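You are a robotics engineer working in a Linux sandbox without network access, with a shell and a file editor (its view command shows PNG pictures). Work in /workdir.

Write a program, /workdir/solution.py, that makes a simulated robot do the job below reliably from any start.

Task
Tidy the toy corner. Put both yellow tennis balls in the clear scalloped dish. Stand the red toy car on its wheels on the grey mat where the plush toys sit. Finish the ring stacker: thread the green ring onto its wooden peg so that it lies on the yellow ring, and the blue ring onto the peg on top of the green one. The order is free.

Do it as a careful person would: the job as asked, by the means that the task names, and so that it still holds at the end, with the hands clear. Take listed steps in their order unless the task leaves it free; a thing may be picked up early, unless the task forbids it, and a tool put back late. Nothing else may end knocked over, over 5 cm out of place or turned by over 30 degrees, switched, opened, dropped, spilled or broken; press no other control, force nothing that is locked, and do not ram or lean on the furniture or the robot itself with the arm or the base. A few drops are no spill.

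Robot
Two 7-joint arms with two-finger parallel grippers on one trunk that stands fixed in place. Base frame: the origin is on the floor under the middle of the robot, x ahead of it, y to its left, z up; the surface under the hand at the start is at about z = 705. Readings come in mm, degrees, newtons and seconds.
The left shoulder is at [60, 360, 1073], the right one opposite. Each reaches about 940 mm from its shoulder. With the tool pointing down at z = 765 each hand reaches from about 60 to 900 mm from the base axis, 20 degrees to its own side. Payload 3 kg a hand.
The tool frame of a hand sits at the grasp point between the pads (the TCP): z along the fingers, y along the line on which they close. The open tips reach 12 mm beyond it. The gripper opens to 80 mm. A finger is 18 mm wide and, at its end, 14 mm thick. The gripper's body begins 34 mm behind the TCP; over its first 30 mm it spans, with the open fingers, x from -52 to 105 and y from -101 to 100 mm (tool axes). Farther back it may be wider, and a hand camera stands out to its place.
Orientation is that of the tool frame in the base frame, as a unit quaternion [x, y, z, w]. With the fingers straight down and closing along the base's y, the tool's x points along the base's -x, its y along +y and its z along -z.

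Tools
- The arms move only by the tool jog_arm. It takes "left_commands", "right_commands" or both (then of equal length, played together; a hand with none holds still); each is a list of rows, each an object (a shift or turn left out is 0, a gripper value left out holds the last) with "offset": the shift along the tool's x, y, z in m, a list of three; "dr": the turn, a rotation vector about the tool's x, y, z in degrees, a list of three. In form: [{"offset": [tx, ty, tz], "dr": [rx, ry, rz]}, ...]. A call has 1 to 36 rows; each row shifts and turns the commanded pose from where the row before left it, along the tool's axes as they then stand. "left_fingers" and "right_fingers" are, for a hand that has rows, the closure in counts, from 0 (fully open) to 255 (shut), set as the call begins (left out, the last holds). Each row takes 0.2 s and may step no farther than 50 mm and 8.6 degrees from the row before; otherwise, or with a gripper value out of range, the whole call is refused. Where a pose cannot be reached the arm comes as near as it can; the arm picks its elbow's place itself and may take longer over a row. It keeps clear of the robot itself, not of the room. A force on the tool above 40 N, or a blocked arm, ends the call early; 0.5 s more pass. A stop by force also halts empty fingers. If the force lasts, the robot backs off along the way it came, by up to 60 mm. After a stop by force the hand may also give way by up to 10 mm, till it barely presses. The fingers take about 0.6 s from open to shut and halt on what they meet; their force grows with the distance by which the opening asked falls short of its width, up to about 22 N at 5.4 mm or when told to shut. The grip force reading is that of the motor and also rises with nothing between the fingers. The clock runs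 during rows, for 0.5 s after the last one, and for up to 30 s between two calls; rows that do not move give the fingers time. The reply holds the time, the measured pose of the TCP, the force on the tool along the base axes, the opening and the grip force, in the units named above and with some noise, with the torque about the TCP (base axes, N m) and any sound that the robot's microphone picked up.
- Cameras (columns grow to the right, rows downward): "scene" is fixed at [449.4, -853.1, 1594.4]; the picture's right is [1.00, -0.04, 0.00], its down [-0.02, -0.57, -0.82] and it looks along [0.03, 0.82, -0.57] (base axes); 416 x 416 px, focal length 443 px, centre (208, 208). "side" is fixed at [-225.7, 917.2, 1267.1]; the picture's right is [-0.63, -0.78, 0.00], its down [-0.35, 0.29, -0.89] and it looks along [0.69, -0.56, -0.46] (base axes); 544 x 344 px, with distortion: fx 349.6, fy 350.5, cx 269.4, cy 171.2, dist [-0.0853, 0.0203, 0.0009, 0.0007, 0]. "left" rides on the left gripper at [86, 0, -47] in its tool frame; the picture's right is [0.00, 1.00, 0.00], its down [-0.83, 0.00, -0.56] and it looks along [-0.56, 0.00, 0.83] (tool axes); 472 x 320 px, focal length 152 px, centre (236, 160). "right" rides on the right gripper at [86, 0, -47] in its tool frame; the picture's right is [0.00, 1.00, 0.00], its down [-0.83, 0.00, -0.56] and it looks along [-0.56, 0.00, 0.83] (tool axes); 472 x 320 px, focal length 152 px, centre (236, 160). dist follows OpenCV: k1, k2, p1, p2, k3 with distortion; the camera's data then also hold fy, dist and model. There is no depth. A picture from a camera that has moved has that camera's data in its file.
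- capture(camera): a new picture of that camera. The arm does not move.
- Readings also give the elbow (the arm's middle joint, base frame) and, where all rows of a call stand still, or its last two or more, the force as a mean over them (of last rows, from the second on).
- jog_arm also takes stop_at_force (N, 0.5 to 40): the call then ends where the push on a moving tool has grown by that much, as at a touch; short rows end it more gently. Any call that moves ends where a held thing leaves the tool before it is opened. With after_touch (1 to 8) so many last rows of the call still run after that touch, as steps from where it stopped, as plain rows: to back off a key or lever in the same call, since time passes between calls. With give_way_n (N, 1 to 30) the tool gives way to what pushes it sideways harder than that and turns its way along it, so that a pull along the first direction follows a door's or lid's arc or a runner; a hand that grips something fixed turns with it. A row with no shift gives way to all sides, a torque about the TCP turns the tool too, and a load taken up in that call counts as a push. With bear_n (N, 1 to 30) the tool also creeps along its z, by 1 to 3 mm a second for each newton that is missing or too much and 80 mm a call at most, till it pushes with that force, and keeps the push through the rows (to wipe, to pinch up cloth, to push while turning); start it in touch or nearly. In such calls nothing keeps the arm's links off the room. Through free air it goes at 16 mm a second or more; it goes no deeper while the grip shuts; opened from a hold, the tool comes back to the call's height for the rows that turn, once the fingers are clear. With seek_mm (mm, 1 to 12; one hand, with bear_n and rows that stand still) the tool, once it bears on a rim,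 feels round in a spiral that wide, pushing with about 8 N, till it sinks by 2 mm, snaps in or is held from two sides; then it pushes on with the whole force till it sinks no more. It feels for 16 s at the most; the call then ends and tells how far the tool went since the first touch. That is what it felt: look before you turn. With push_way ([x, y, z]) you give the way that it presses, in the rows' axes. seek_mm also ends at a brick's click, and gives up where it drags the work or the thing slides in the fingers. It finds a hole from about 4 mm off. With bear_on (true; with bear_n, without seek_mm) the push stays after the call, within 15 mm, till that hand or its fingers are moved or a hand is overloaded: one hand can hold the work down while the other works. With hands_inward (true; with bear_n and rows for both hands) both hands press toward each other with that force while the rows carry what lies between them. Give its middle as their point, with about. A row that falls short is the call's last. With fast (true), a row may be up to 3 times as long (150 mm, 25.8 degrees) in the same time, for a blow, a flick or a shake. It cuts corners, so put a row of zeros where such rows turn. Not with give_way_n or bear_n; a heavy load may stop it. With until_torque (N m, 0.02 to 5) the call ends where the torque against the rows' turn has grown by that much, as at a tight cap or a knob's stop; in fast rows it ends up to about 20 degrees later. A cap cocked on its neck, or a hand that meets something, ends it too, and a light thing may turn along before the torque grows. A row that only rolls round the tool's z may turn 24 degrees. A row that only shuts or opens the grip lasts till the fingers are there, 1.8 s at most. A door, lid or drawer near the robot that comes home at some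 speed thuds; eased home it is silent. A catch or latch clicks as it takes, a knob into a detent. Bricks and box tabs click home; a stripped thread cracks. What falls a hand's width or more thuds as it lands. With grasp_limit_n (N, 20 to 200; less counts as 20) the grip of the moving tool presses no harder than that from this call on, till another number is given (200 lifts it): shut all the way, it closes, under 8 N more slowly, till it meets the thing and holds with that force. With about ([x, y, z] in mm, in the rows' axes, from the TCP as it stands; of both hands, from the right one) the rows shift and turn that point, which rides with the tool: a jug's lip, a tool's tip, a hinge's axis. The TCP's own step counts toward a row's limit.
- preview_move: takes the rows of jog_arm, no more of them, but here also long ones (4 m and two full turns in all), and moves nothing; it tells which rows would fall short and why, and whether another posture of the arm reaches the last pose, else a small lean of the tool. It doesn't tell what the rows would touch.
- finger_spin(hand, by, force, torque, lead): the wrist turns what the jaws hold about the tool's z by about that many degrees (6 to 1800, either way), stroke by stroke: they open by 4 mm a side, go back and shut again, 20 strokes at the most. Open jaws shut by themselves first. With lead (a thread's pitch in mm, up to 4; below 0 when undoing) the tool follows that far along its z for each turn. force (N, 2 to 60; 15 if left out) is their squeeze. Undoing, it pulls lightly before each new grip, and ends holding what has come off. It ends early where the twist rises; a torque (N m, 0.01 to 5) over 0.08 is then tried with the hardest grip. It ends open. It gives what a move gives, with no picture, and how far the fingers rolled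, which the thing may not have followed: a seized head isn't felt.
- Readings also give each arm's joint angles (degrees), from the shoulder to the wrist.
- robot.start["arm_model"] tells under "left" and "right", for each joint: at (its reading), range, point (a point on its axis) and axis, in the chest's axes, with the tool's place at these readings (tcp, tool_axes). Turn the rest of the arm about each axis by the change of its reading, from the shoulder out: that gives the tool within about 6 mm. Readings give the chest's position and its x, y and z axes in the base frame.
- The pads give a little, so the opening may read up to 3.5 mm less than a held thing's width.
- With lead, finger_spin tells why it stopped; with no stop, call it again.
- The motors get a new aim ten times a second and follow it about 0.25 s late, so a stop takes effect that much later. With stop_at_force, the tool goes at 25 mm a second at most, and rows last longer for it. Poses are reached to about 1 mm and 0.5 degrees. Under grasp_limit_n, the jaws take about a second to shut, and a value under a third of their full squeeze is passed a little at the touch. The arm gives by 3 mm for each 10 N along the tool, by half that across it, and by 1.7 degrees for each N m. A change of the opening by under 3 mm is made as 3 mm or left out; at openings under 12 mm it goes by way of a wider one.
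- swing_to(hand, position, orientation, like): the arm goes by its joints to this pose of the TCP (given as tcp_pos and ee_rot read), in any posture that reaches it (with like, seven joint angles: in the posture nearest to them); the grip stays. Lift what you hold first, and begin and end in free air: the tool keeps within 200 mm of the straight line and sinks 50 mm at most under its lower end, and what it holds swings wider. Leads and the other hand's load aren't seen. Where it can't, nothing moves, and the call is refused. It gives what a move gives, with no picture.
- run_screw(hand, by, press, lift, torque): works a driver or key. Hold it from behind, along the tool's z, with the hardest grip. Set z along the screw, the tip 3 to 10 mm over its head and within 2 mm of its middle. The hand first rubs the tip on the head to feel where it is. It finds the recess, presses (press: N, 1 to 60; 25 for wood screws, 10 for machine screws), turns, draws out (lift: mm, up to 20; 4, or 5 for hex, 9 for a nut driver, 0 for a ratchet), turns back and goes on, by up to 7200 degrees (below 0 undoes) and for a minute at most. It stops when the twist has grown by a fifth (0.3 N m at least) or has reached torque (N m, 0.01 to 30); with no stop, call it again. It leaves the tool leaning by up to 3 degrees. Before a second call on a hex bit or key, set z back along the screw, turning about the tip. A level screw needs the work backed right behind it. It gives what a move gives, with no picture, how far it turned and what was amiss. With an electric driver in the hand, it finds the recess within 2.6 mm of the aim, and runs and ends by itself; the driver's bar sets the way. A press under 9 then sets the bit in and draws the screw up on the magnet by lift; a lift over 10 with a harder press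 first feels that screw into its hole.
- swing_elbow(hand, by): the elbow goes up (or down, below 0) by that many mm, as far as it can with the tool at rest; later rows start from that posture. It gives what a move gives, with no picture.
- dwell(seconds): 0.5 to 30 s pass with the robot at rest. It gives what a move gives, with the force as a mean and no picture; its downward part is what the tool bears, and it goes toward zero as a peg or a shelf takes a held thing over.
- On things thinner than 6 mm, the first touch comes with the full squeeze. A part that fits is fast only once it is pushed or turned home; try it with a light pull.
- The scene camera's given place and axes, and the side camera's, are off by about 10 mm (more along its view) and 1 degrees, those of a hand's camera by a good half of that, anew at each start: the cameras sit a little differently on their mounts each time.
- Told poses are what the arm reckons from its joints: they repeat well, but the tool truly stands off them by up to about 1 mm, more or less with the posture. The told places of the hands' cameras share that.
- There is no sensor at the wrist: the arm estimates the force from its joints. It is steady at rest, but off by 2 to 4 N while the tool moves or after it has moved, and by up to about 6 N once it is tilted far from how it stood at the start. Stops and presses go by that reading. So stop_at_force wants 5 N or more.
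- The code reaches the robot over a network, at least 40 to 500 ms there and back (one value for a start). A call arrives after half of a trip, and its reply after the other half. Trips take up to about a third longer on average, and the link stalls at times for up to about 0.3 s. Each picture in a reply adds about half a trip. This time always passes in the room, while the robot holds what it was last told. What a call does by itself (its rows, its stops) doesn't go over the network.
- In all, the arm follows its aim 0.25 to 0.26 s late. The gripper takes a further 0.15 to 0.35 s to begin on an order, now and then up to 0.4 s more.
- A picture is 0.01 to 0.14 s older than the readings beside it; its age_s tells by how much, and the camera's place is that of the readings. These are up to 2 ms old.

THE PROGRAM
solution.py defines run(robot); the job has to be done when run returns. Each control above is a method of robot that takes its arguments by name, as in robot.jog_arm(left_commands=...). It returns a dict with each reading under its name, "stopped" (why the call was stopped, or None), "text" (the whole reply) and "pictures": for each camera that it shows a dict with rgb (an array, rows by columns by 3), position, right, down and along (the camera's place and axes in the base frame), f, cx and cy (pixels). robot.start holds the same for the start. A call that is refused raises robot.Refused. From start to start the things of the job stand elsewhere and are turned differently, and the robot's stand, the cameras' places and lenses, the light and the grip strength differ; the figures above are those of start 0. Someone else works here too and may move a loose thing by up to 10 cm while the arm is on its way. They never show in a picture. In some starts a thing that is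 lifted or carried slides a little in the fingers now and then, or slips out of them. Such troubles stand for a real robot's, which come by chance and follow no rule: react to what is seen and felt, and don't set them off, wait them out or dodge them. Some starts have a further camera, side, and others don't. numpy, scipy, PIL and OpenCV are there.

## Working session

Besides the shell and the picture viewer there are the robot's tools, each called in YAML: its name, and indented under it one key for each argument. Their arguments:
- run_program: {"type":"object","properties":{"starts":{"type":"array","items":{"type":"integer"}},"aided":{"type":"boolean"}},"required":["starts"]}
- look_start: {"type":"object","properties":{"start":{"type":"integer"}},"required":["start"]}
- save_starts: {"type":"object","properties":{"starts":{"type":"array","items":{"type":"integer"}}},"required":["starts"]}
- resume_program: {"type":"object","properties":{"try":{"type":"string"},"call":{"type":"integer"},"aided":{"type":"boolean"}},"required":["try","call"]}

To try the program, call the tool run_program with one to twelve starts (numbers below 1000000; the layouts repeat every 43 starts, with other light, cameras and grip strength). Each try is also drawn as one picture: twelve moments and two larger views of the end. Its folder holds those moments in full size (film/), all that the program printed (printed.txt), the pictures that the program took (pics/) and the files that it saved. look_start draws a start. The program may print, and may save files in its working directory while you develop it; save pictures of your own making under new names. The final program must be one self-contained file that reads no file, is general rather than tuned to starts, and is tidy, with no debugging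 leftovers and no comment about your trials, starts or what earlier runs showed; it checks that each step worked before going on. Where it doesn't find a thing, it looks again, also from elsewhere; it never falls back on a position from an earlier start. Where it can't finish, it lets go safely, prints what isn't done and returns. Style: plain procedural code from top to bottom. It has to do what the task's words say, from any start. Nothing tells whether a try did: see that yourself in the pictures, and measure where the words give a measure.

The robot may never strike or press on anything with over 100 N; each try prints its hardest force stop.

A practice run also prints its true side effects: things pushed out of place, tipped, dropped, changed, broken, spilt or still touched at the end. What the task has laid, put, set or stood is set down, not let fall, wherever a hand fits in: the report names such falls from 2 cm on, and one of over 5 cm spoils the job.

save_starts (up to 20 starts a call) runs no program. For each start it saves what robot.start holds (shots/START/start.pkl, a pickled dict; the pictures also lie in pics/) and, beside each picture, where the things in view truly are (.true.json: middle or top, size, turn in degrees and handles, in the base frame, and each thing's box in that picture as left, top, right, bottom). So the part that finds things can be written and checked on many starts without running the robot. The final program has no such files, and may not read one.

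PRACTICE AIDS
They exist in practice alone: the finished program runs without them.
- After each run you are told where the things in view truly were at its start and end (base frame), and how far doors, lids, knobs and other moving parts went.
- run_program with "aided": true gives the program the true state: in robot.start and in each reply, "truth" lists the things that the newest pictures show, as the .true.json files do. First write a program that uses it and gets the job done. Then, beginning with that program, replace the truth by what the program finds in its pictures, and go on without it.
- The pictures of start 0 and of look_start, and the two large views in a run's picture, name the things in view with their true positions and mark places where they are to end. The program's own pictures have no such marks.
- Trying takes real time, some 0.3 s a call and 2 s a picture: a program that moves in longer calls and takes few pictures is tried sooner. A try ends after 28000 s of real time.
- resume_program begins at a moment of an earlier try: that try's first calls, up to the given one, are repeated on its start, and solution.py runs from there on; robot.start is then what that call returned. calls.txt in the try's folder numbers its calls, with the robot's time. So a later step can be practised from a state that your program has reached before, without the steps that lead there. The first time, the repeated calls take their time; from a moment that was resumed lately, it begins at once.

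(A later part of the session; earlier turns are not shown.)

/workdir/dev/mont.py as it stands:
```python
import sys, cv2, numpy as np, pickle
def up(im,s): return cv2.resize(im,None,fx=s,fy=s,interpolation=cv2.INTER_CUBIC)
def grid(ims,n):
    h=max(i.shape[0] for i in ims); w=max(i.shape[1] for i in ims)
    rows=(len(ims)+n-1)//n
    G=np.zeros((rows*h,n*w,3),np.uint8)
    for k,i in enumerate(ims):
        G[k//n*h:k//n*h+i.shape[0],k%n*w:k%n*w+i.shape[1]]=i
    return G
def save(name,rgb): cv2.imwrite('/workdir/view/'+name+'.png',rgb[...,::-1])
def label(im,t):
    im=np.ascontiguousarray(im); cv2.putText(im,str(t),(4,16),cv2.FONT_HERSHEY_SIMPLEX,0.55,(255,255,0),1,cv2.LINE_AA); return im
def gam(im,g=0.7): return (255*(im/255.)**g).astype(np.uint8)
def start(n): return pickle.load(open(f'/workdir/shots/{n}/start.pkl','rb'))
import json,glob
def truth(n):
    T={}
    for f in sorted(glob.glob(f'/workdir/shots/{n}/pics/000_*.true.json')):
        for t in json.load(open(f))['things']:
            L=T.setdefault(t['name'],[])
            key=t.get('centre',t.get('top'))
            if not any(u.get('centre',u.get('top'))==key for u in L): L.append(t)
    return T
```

View /workdir/view/a.png

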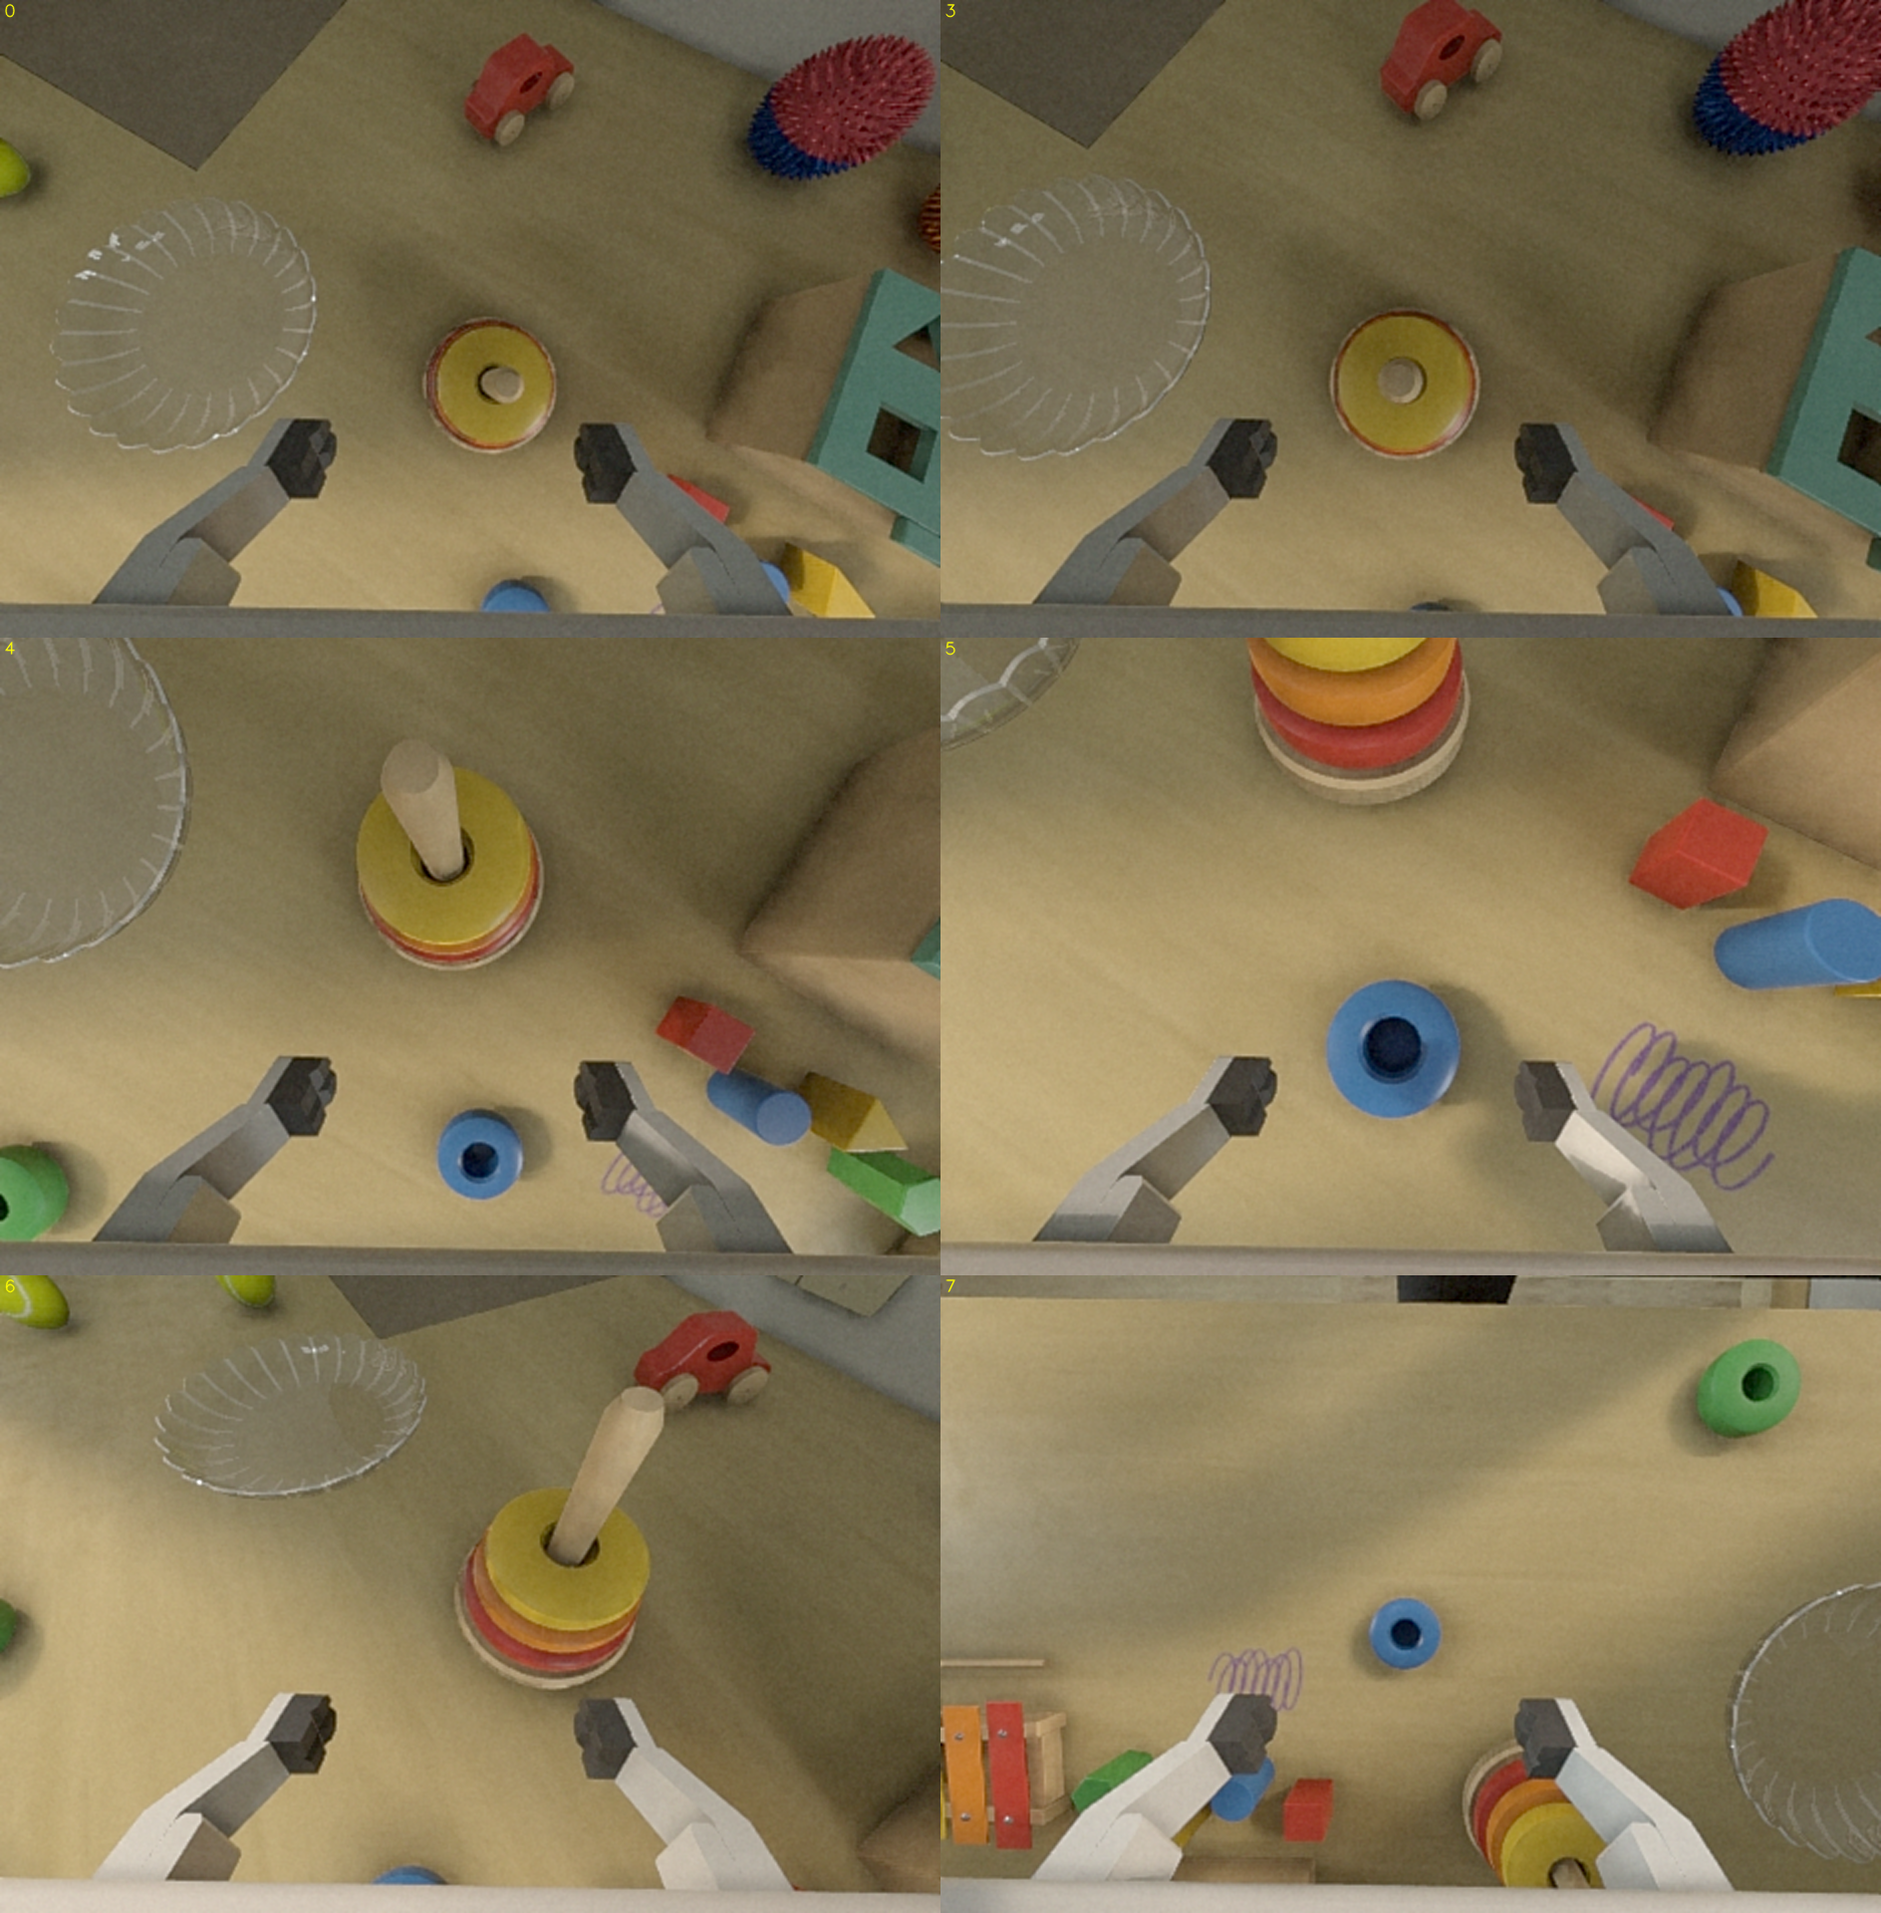

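View /workdir/view/b.png

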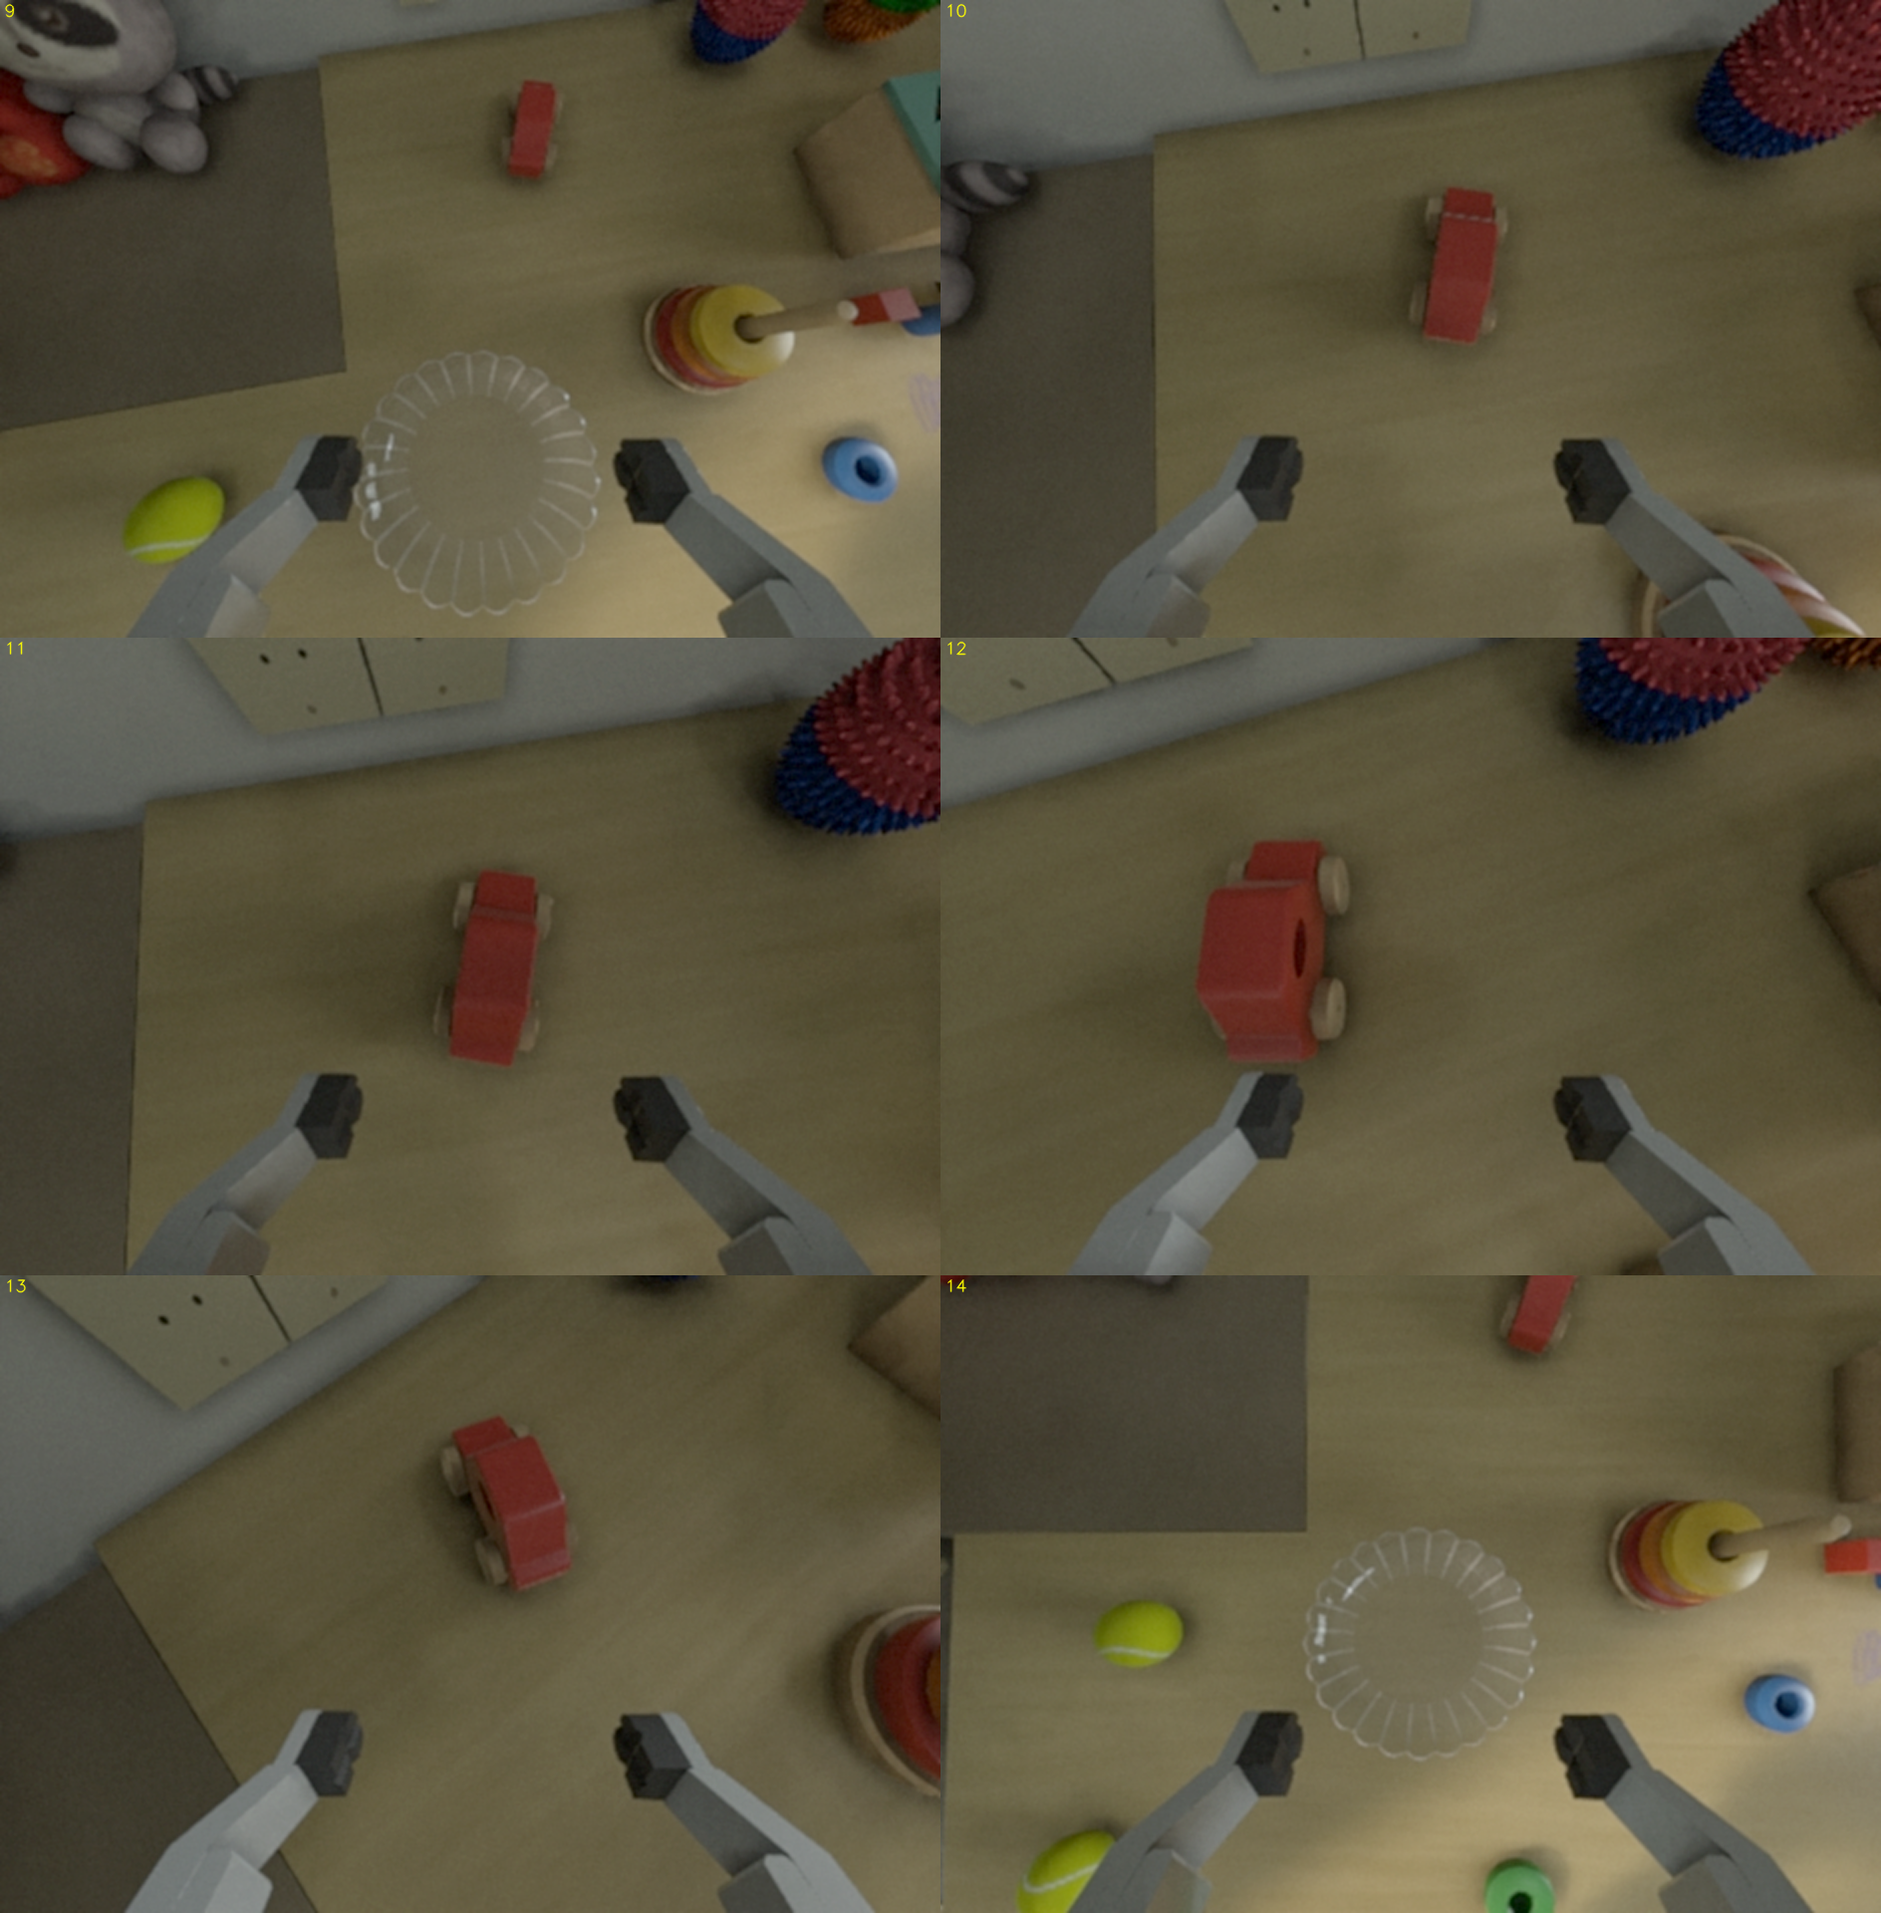

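View /workdir/view/c.png

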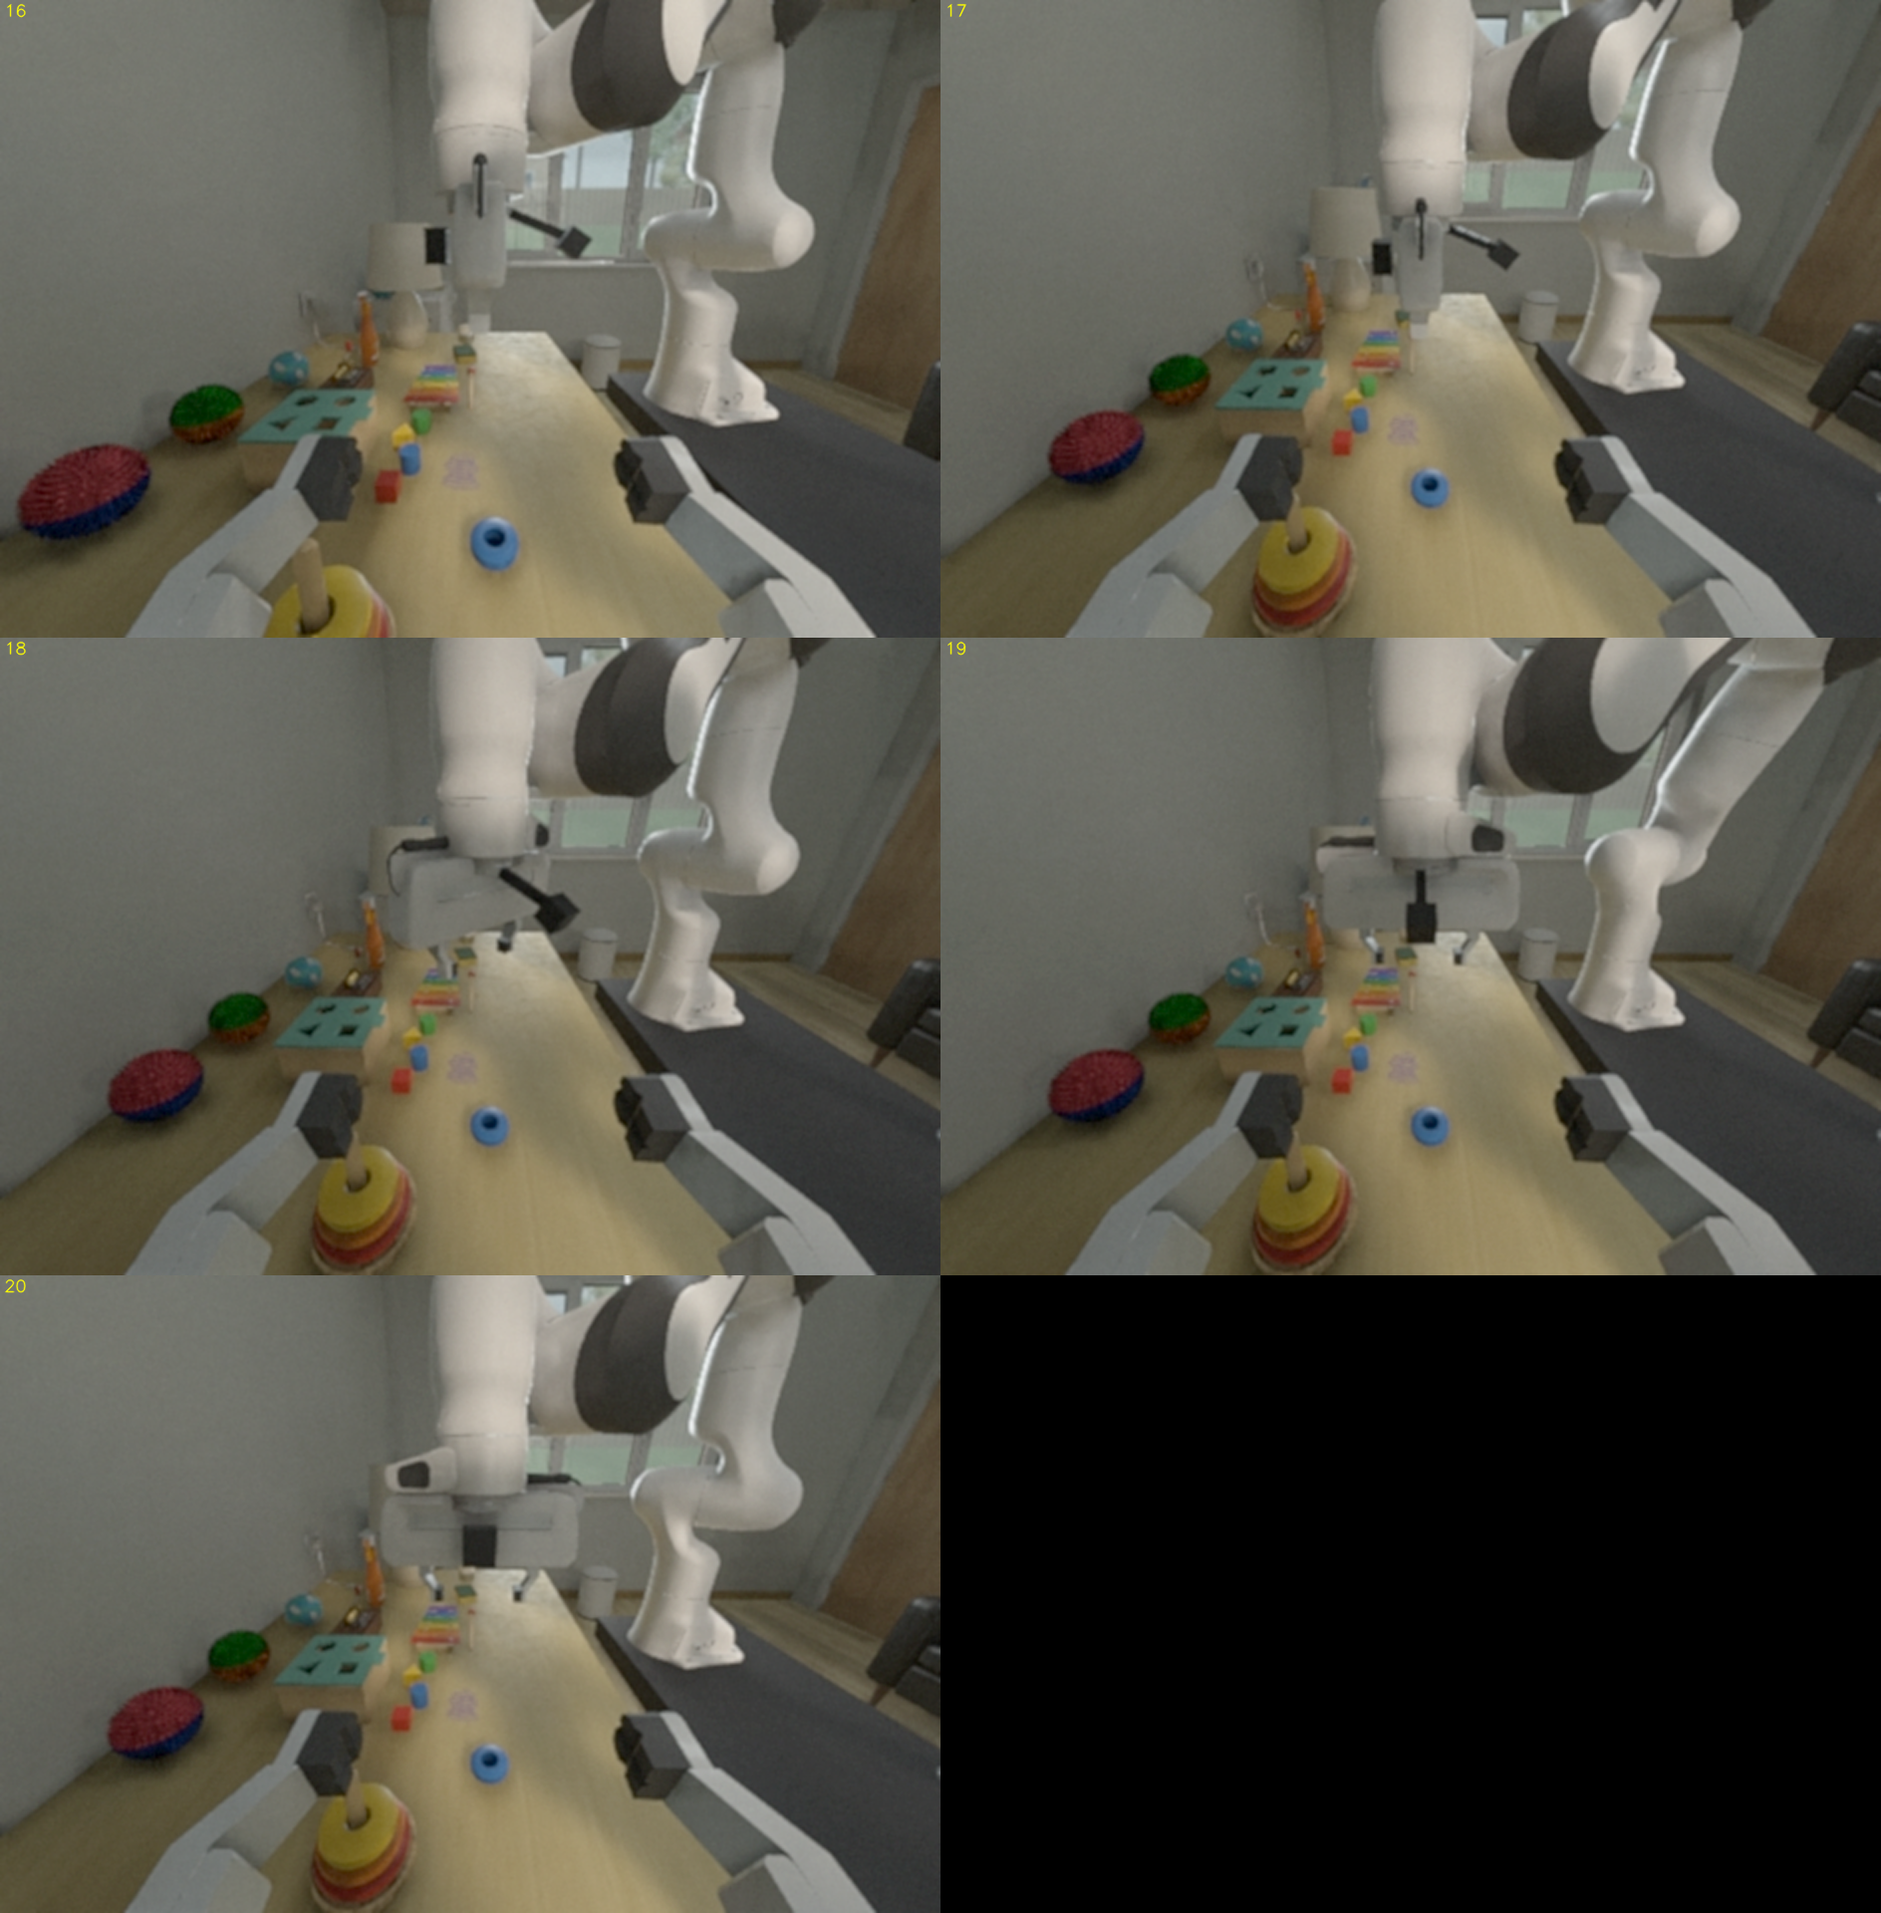

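```bash
cd /workdir/dev; cat > geo.py <<'E'
from mont import *
from scipy.spatial.transform import Rotation as Rot
from scipy.optimize import least_squares
S=pickle.load(open('../runs/002_start0/shots.pkl','rb'))
def pose(p,c):
    R=np.column_stack([p['right'],p['down'],p['along']]); R=Rot.from_matrix(R).as_matrix()
    return p['position']+R@c[:3], R@Rot.from_rotvec(np.radians(c[3:6])).as_matrix()
def proj(p,c,X):
    o,R=pose(p,c); d=(np.array(X,float)-o)@R
    return d[...,:2]/d[...,2:]*p['f']+[p['cx']-.5,p['cy']-.5]
def back(p,c,uv,z):
    o,R=pose(p,c); uv=np.array(uv,float)
    d=np.concatenate([(uv-[p['cx']-.5,p['cy']-.5])/p['f'],np.ones(uv.shape[:-1]+(1,))],-1)@R.T
    return o+d*((z-o[2])/d[...,2:])
def plane(p,c,o,a,b,ra,rb,s):
    A,B=np.meshgrid(np.arange(ra[0],ra[1],1/s),np.arange(rb[1],rb[0],-1/s))
    X=np.array(o)+A[...,None]*np.array(a)+B[...,None]*np.array(b)
    uv=proj(p,c,X).astype(np.float32)
    im=gam(cv2.remap(p['rgb'],uv[...,0],uv[...,1],cv2.INTER_CUBIC),0.6).copy()
    ov=im.copy()
    for x in range(int(np.ceil(ra[0]/10))*10,ra[1],10):
        X=int(round((x-ra[0])*s)); cv2.line(ov,(X,0),(X,im.shape[0]),(0,255,255) if x%50==0 else (255,255,255),1)
    for y in range(int(np.ceil(rb[0]/10))*10,rb[1],10):
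        Y=int(round((rb[1]-y)*s)); cv2.line(ov,(0,Y),(im.shape[1],Y),(0,255,255) if y%50==0 else (255,255,255),1)
    return cv2.addWeighted(im,.75,ov,.25,0)
# hand-picked points (2x picture coordinates): mat corner, ball, blue ring top
obsL=[(9,(347,373),(670,449,705)),(9,(321,58),(1060,449,705)),(10,(1158-944,135),(1060,449,705)),(11,(146,804-640),(1060,449,705)),(13,(98,1550-1280),(1060,449,705)),
 (14,(1311-944,1537-1280),(670,449,705)),(14,(1143-944,1640-1280),(554,588,738)),(9,(175,522),(554,588,738)),(9,(862,470),(480,-61,714)),(14,(1786-944,1710-1280),(480,-61,714)),(14,(1847-944,1531-1280),(632,52,846)),(9,(850,313),(632,52,846)),
 (16,(496,545),(480,-61,714)),(17,(1435-944,489),(480,-61,714)),(16,(389,487),(630,-140,721))]
obsR=[(0,(197,170),(670,449,705)),(3,(1094-944,148),(670,449,705)),(0,(506,385),(632,52,848)),(3,(1406-944,381),(632,52,848)),(4,(419,767-640),(632,52,848)),(4,(482,1158-640),(480,-61,714)),(5,(1398-944,1052-640),(480,-61,714)),(6,(645,1406-1280),(632,52,848)),(6,(383,1343-1280),(670,449,705)),(7,(1410-944,1640-1280),(480,-61,714)),(7,(1755-944,1393-1280),(280,209,714))]
def cal(obs):
    f=lambda c: np.concatenate([proj(S[i][1],c,X)-(np.array(uv)/2-.25) for i,uv,X in obs])
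    r=least_squares(f,np.zeros(6),loss='soft_l1'); return r.x,r.fun
cL,eL=cal(obsL); cR,eR=cal(obsR)
if __name__=='__main__':
    print(cL.round(2),eL.round(1)); print(cR.round(2),eR.round(1))
    a=plane(S[16][1],cL,[500,-81,1000],[-1,0,0],[0,0,1],(-80,120),(-20,160),3)
    y=np.radians(-19); ax=[np.cos(y),np.sin(y),0]; side=np.array([np.sin(y),-np.cos(y),0])
    b=plane(S[12][1],cL,np.array([912,179,705])+side*19,ax,[0,0,1],(-75,75),(-10,75),4)
    c=plane(S[11][1],cL,np.array([912,179,767]),ax,-side,(-75,75),(-40,40),4)
    d=plane(S[5][1],cR,[480,-61,723],[1,0,0],[0,1,0],(-40,40),(-40,40),4)
    p=S[6][1]; o,_=pose(p,cR); v=np.array([632,52,0])-o; v[2]=0; v/=np.linalg.norm(v)
    e=plane(p,cR,[632,52,705],[v[1],-v[0],0],[0,0,1],(-35,35),(60,155),4)
    g=plane(S[4][1],cR,[632,52,775],[1,0,0],[0,1,0],(-50,50),(-45,45),4)
    G=np.zeros((1040,1240,3),np.uint8)
    for im,(r,cc) in [(a,(0,0)),(b,(0,620)),(c,(345,620)),(d,(670,0)),(e,(655,340)),(g,(670,640))]:
        G[r:r+im.shape[0],cc:cc+im.shape[1]]=im
    save('a',G)
E
python3 geo.py
```

```text
[-40.45  17.54   5.79   2.32   2.84  -2.26] [ -2.3  -8.5   2.9   3.9   0.1   3.8  -4.3   3.5   0.3   6.6   1.2 -10.2
   0.6  -9.9  -5.2  -4.4  -5.2  -0.9  -5.5  -0.5   1.9   1.6   4.8  -2.
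   2.1  -0.1  -0.3   0.8  -1.1   0.3]
[ 4.36  1.23 -4.11  0.97 -0.52 -0.37] [ 0.4 -1.6 -0.2 -1.7  2.8  0.8 -0.   0.3 -2.9  0.9  1.1  0.1  1.3 -1.6
 -0.3 -4.2  0.3  0.1  1.9  0.7 -0.8  1.4]
```

View /workdir/view/a.png

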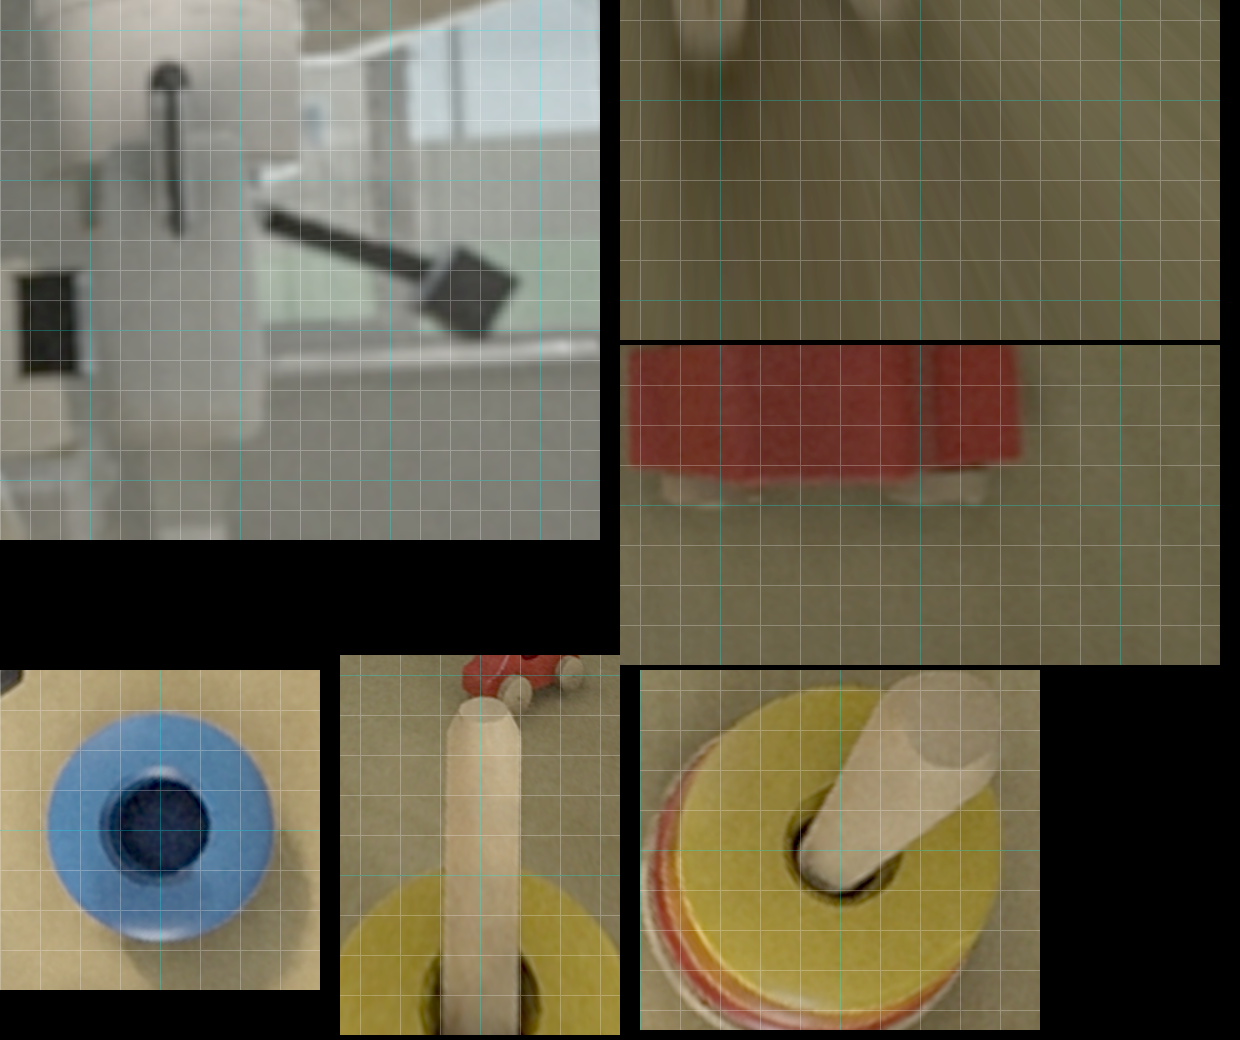

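```bash
cd /workdir/dev; python3 - <<'E'
import re
s=open('geo.py').read()
s=s.replace('''cL,eL=cal(obsL); cR,eR=cal(obsR)''','''def allres(v):
    out=[]
    for obs,c in ((obsL,v[:6]),(obsR,v[6:12])):
        for i,uv,X in obs:
            if X==(670,449,705): X=(v[12],v[13],705)
            if X==(1060,449,705): X=(v[14],v[15],705)
            out.append(proj(S[i][1],c,X)-(np.array(uv)/2-.25))
    return np.concatenate(out)
r=least_squares(allres,np.r_[np.zeros(12),670,449,1060,449],loss='soft_l1'); cL,cR=r.x[:6],r.x[6:12]; eL=r.fun; eR=r.x[12:]''')
open('geo.py','w').write(s)
E
python3 geo.py
```

```text
[-4.53 -2.19  3.06  0.51 -0.66 -0.02] [-0.  -0.2 -0.4 -0.8  0.5  0.8  0.6  1.2 -1.7 -0.5 -0.3  0.1 -0.  -0.3
  0.1 -0.8 -0.1  0.4 -0.8 -0.4  0.2  0.2  0.2 -0.4  0.3  0.1  0.1  0.5
  0.4  0.7  0.9  0.2 -0.2 -0.1  2.   0.8 -0.5  0.4 -1.4  1.  -0.8 -1.3
  0.4 -1.9  1.5 -2.9 -0.6  0.1  0.8 -0.3 -0.7  2.7]
[ 3.38 -0.27 -3.92  0.3   0.01 -1.03] [ 662.5  435.  1094.7  432.4]
```

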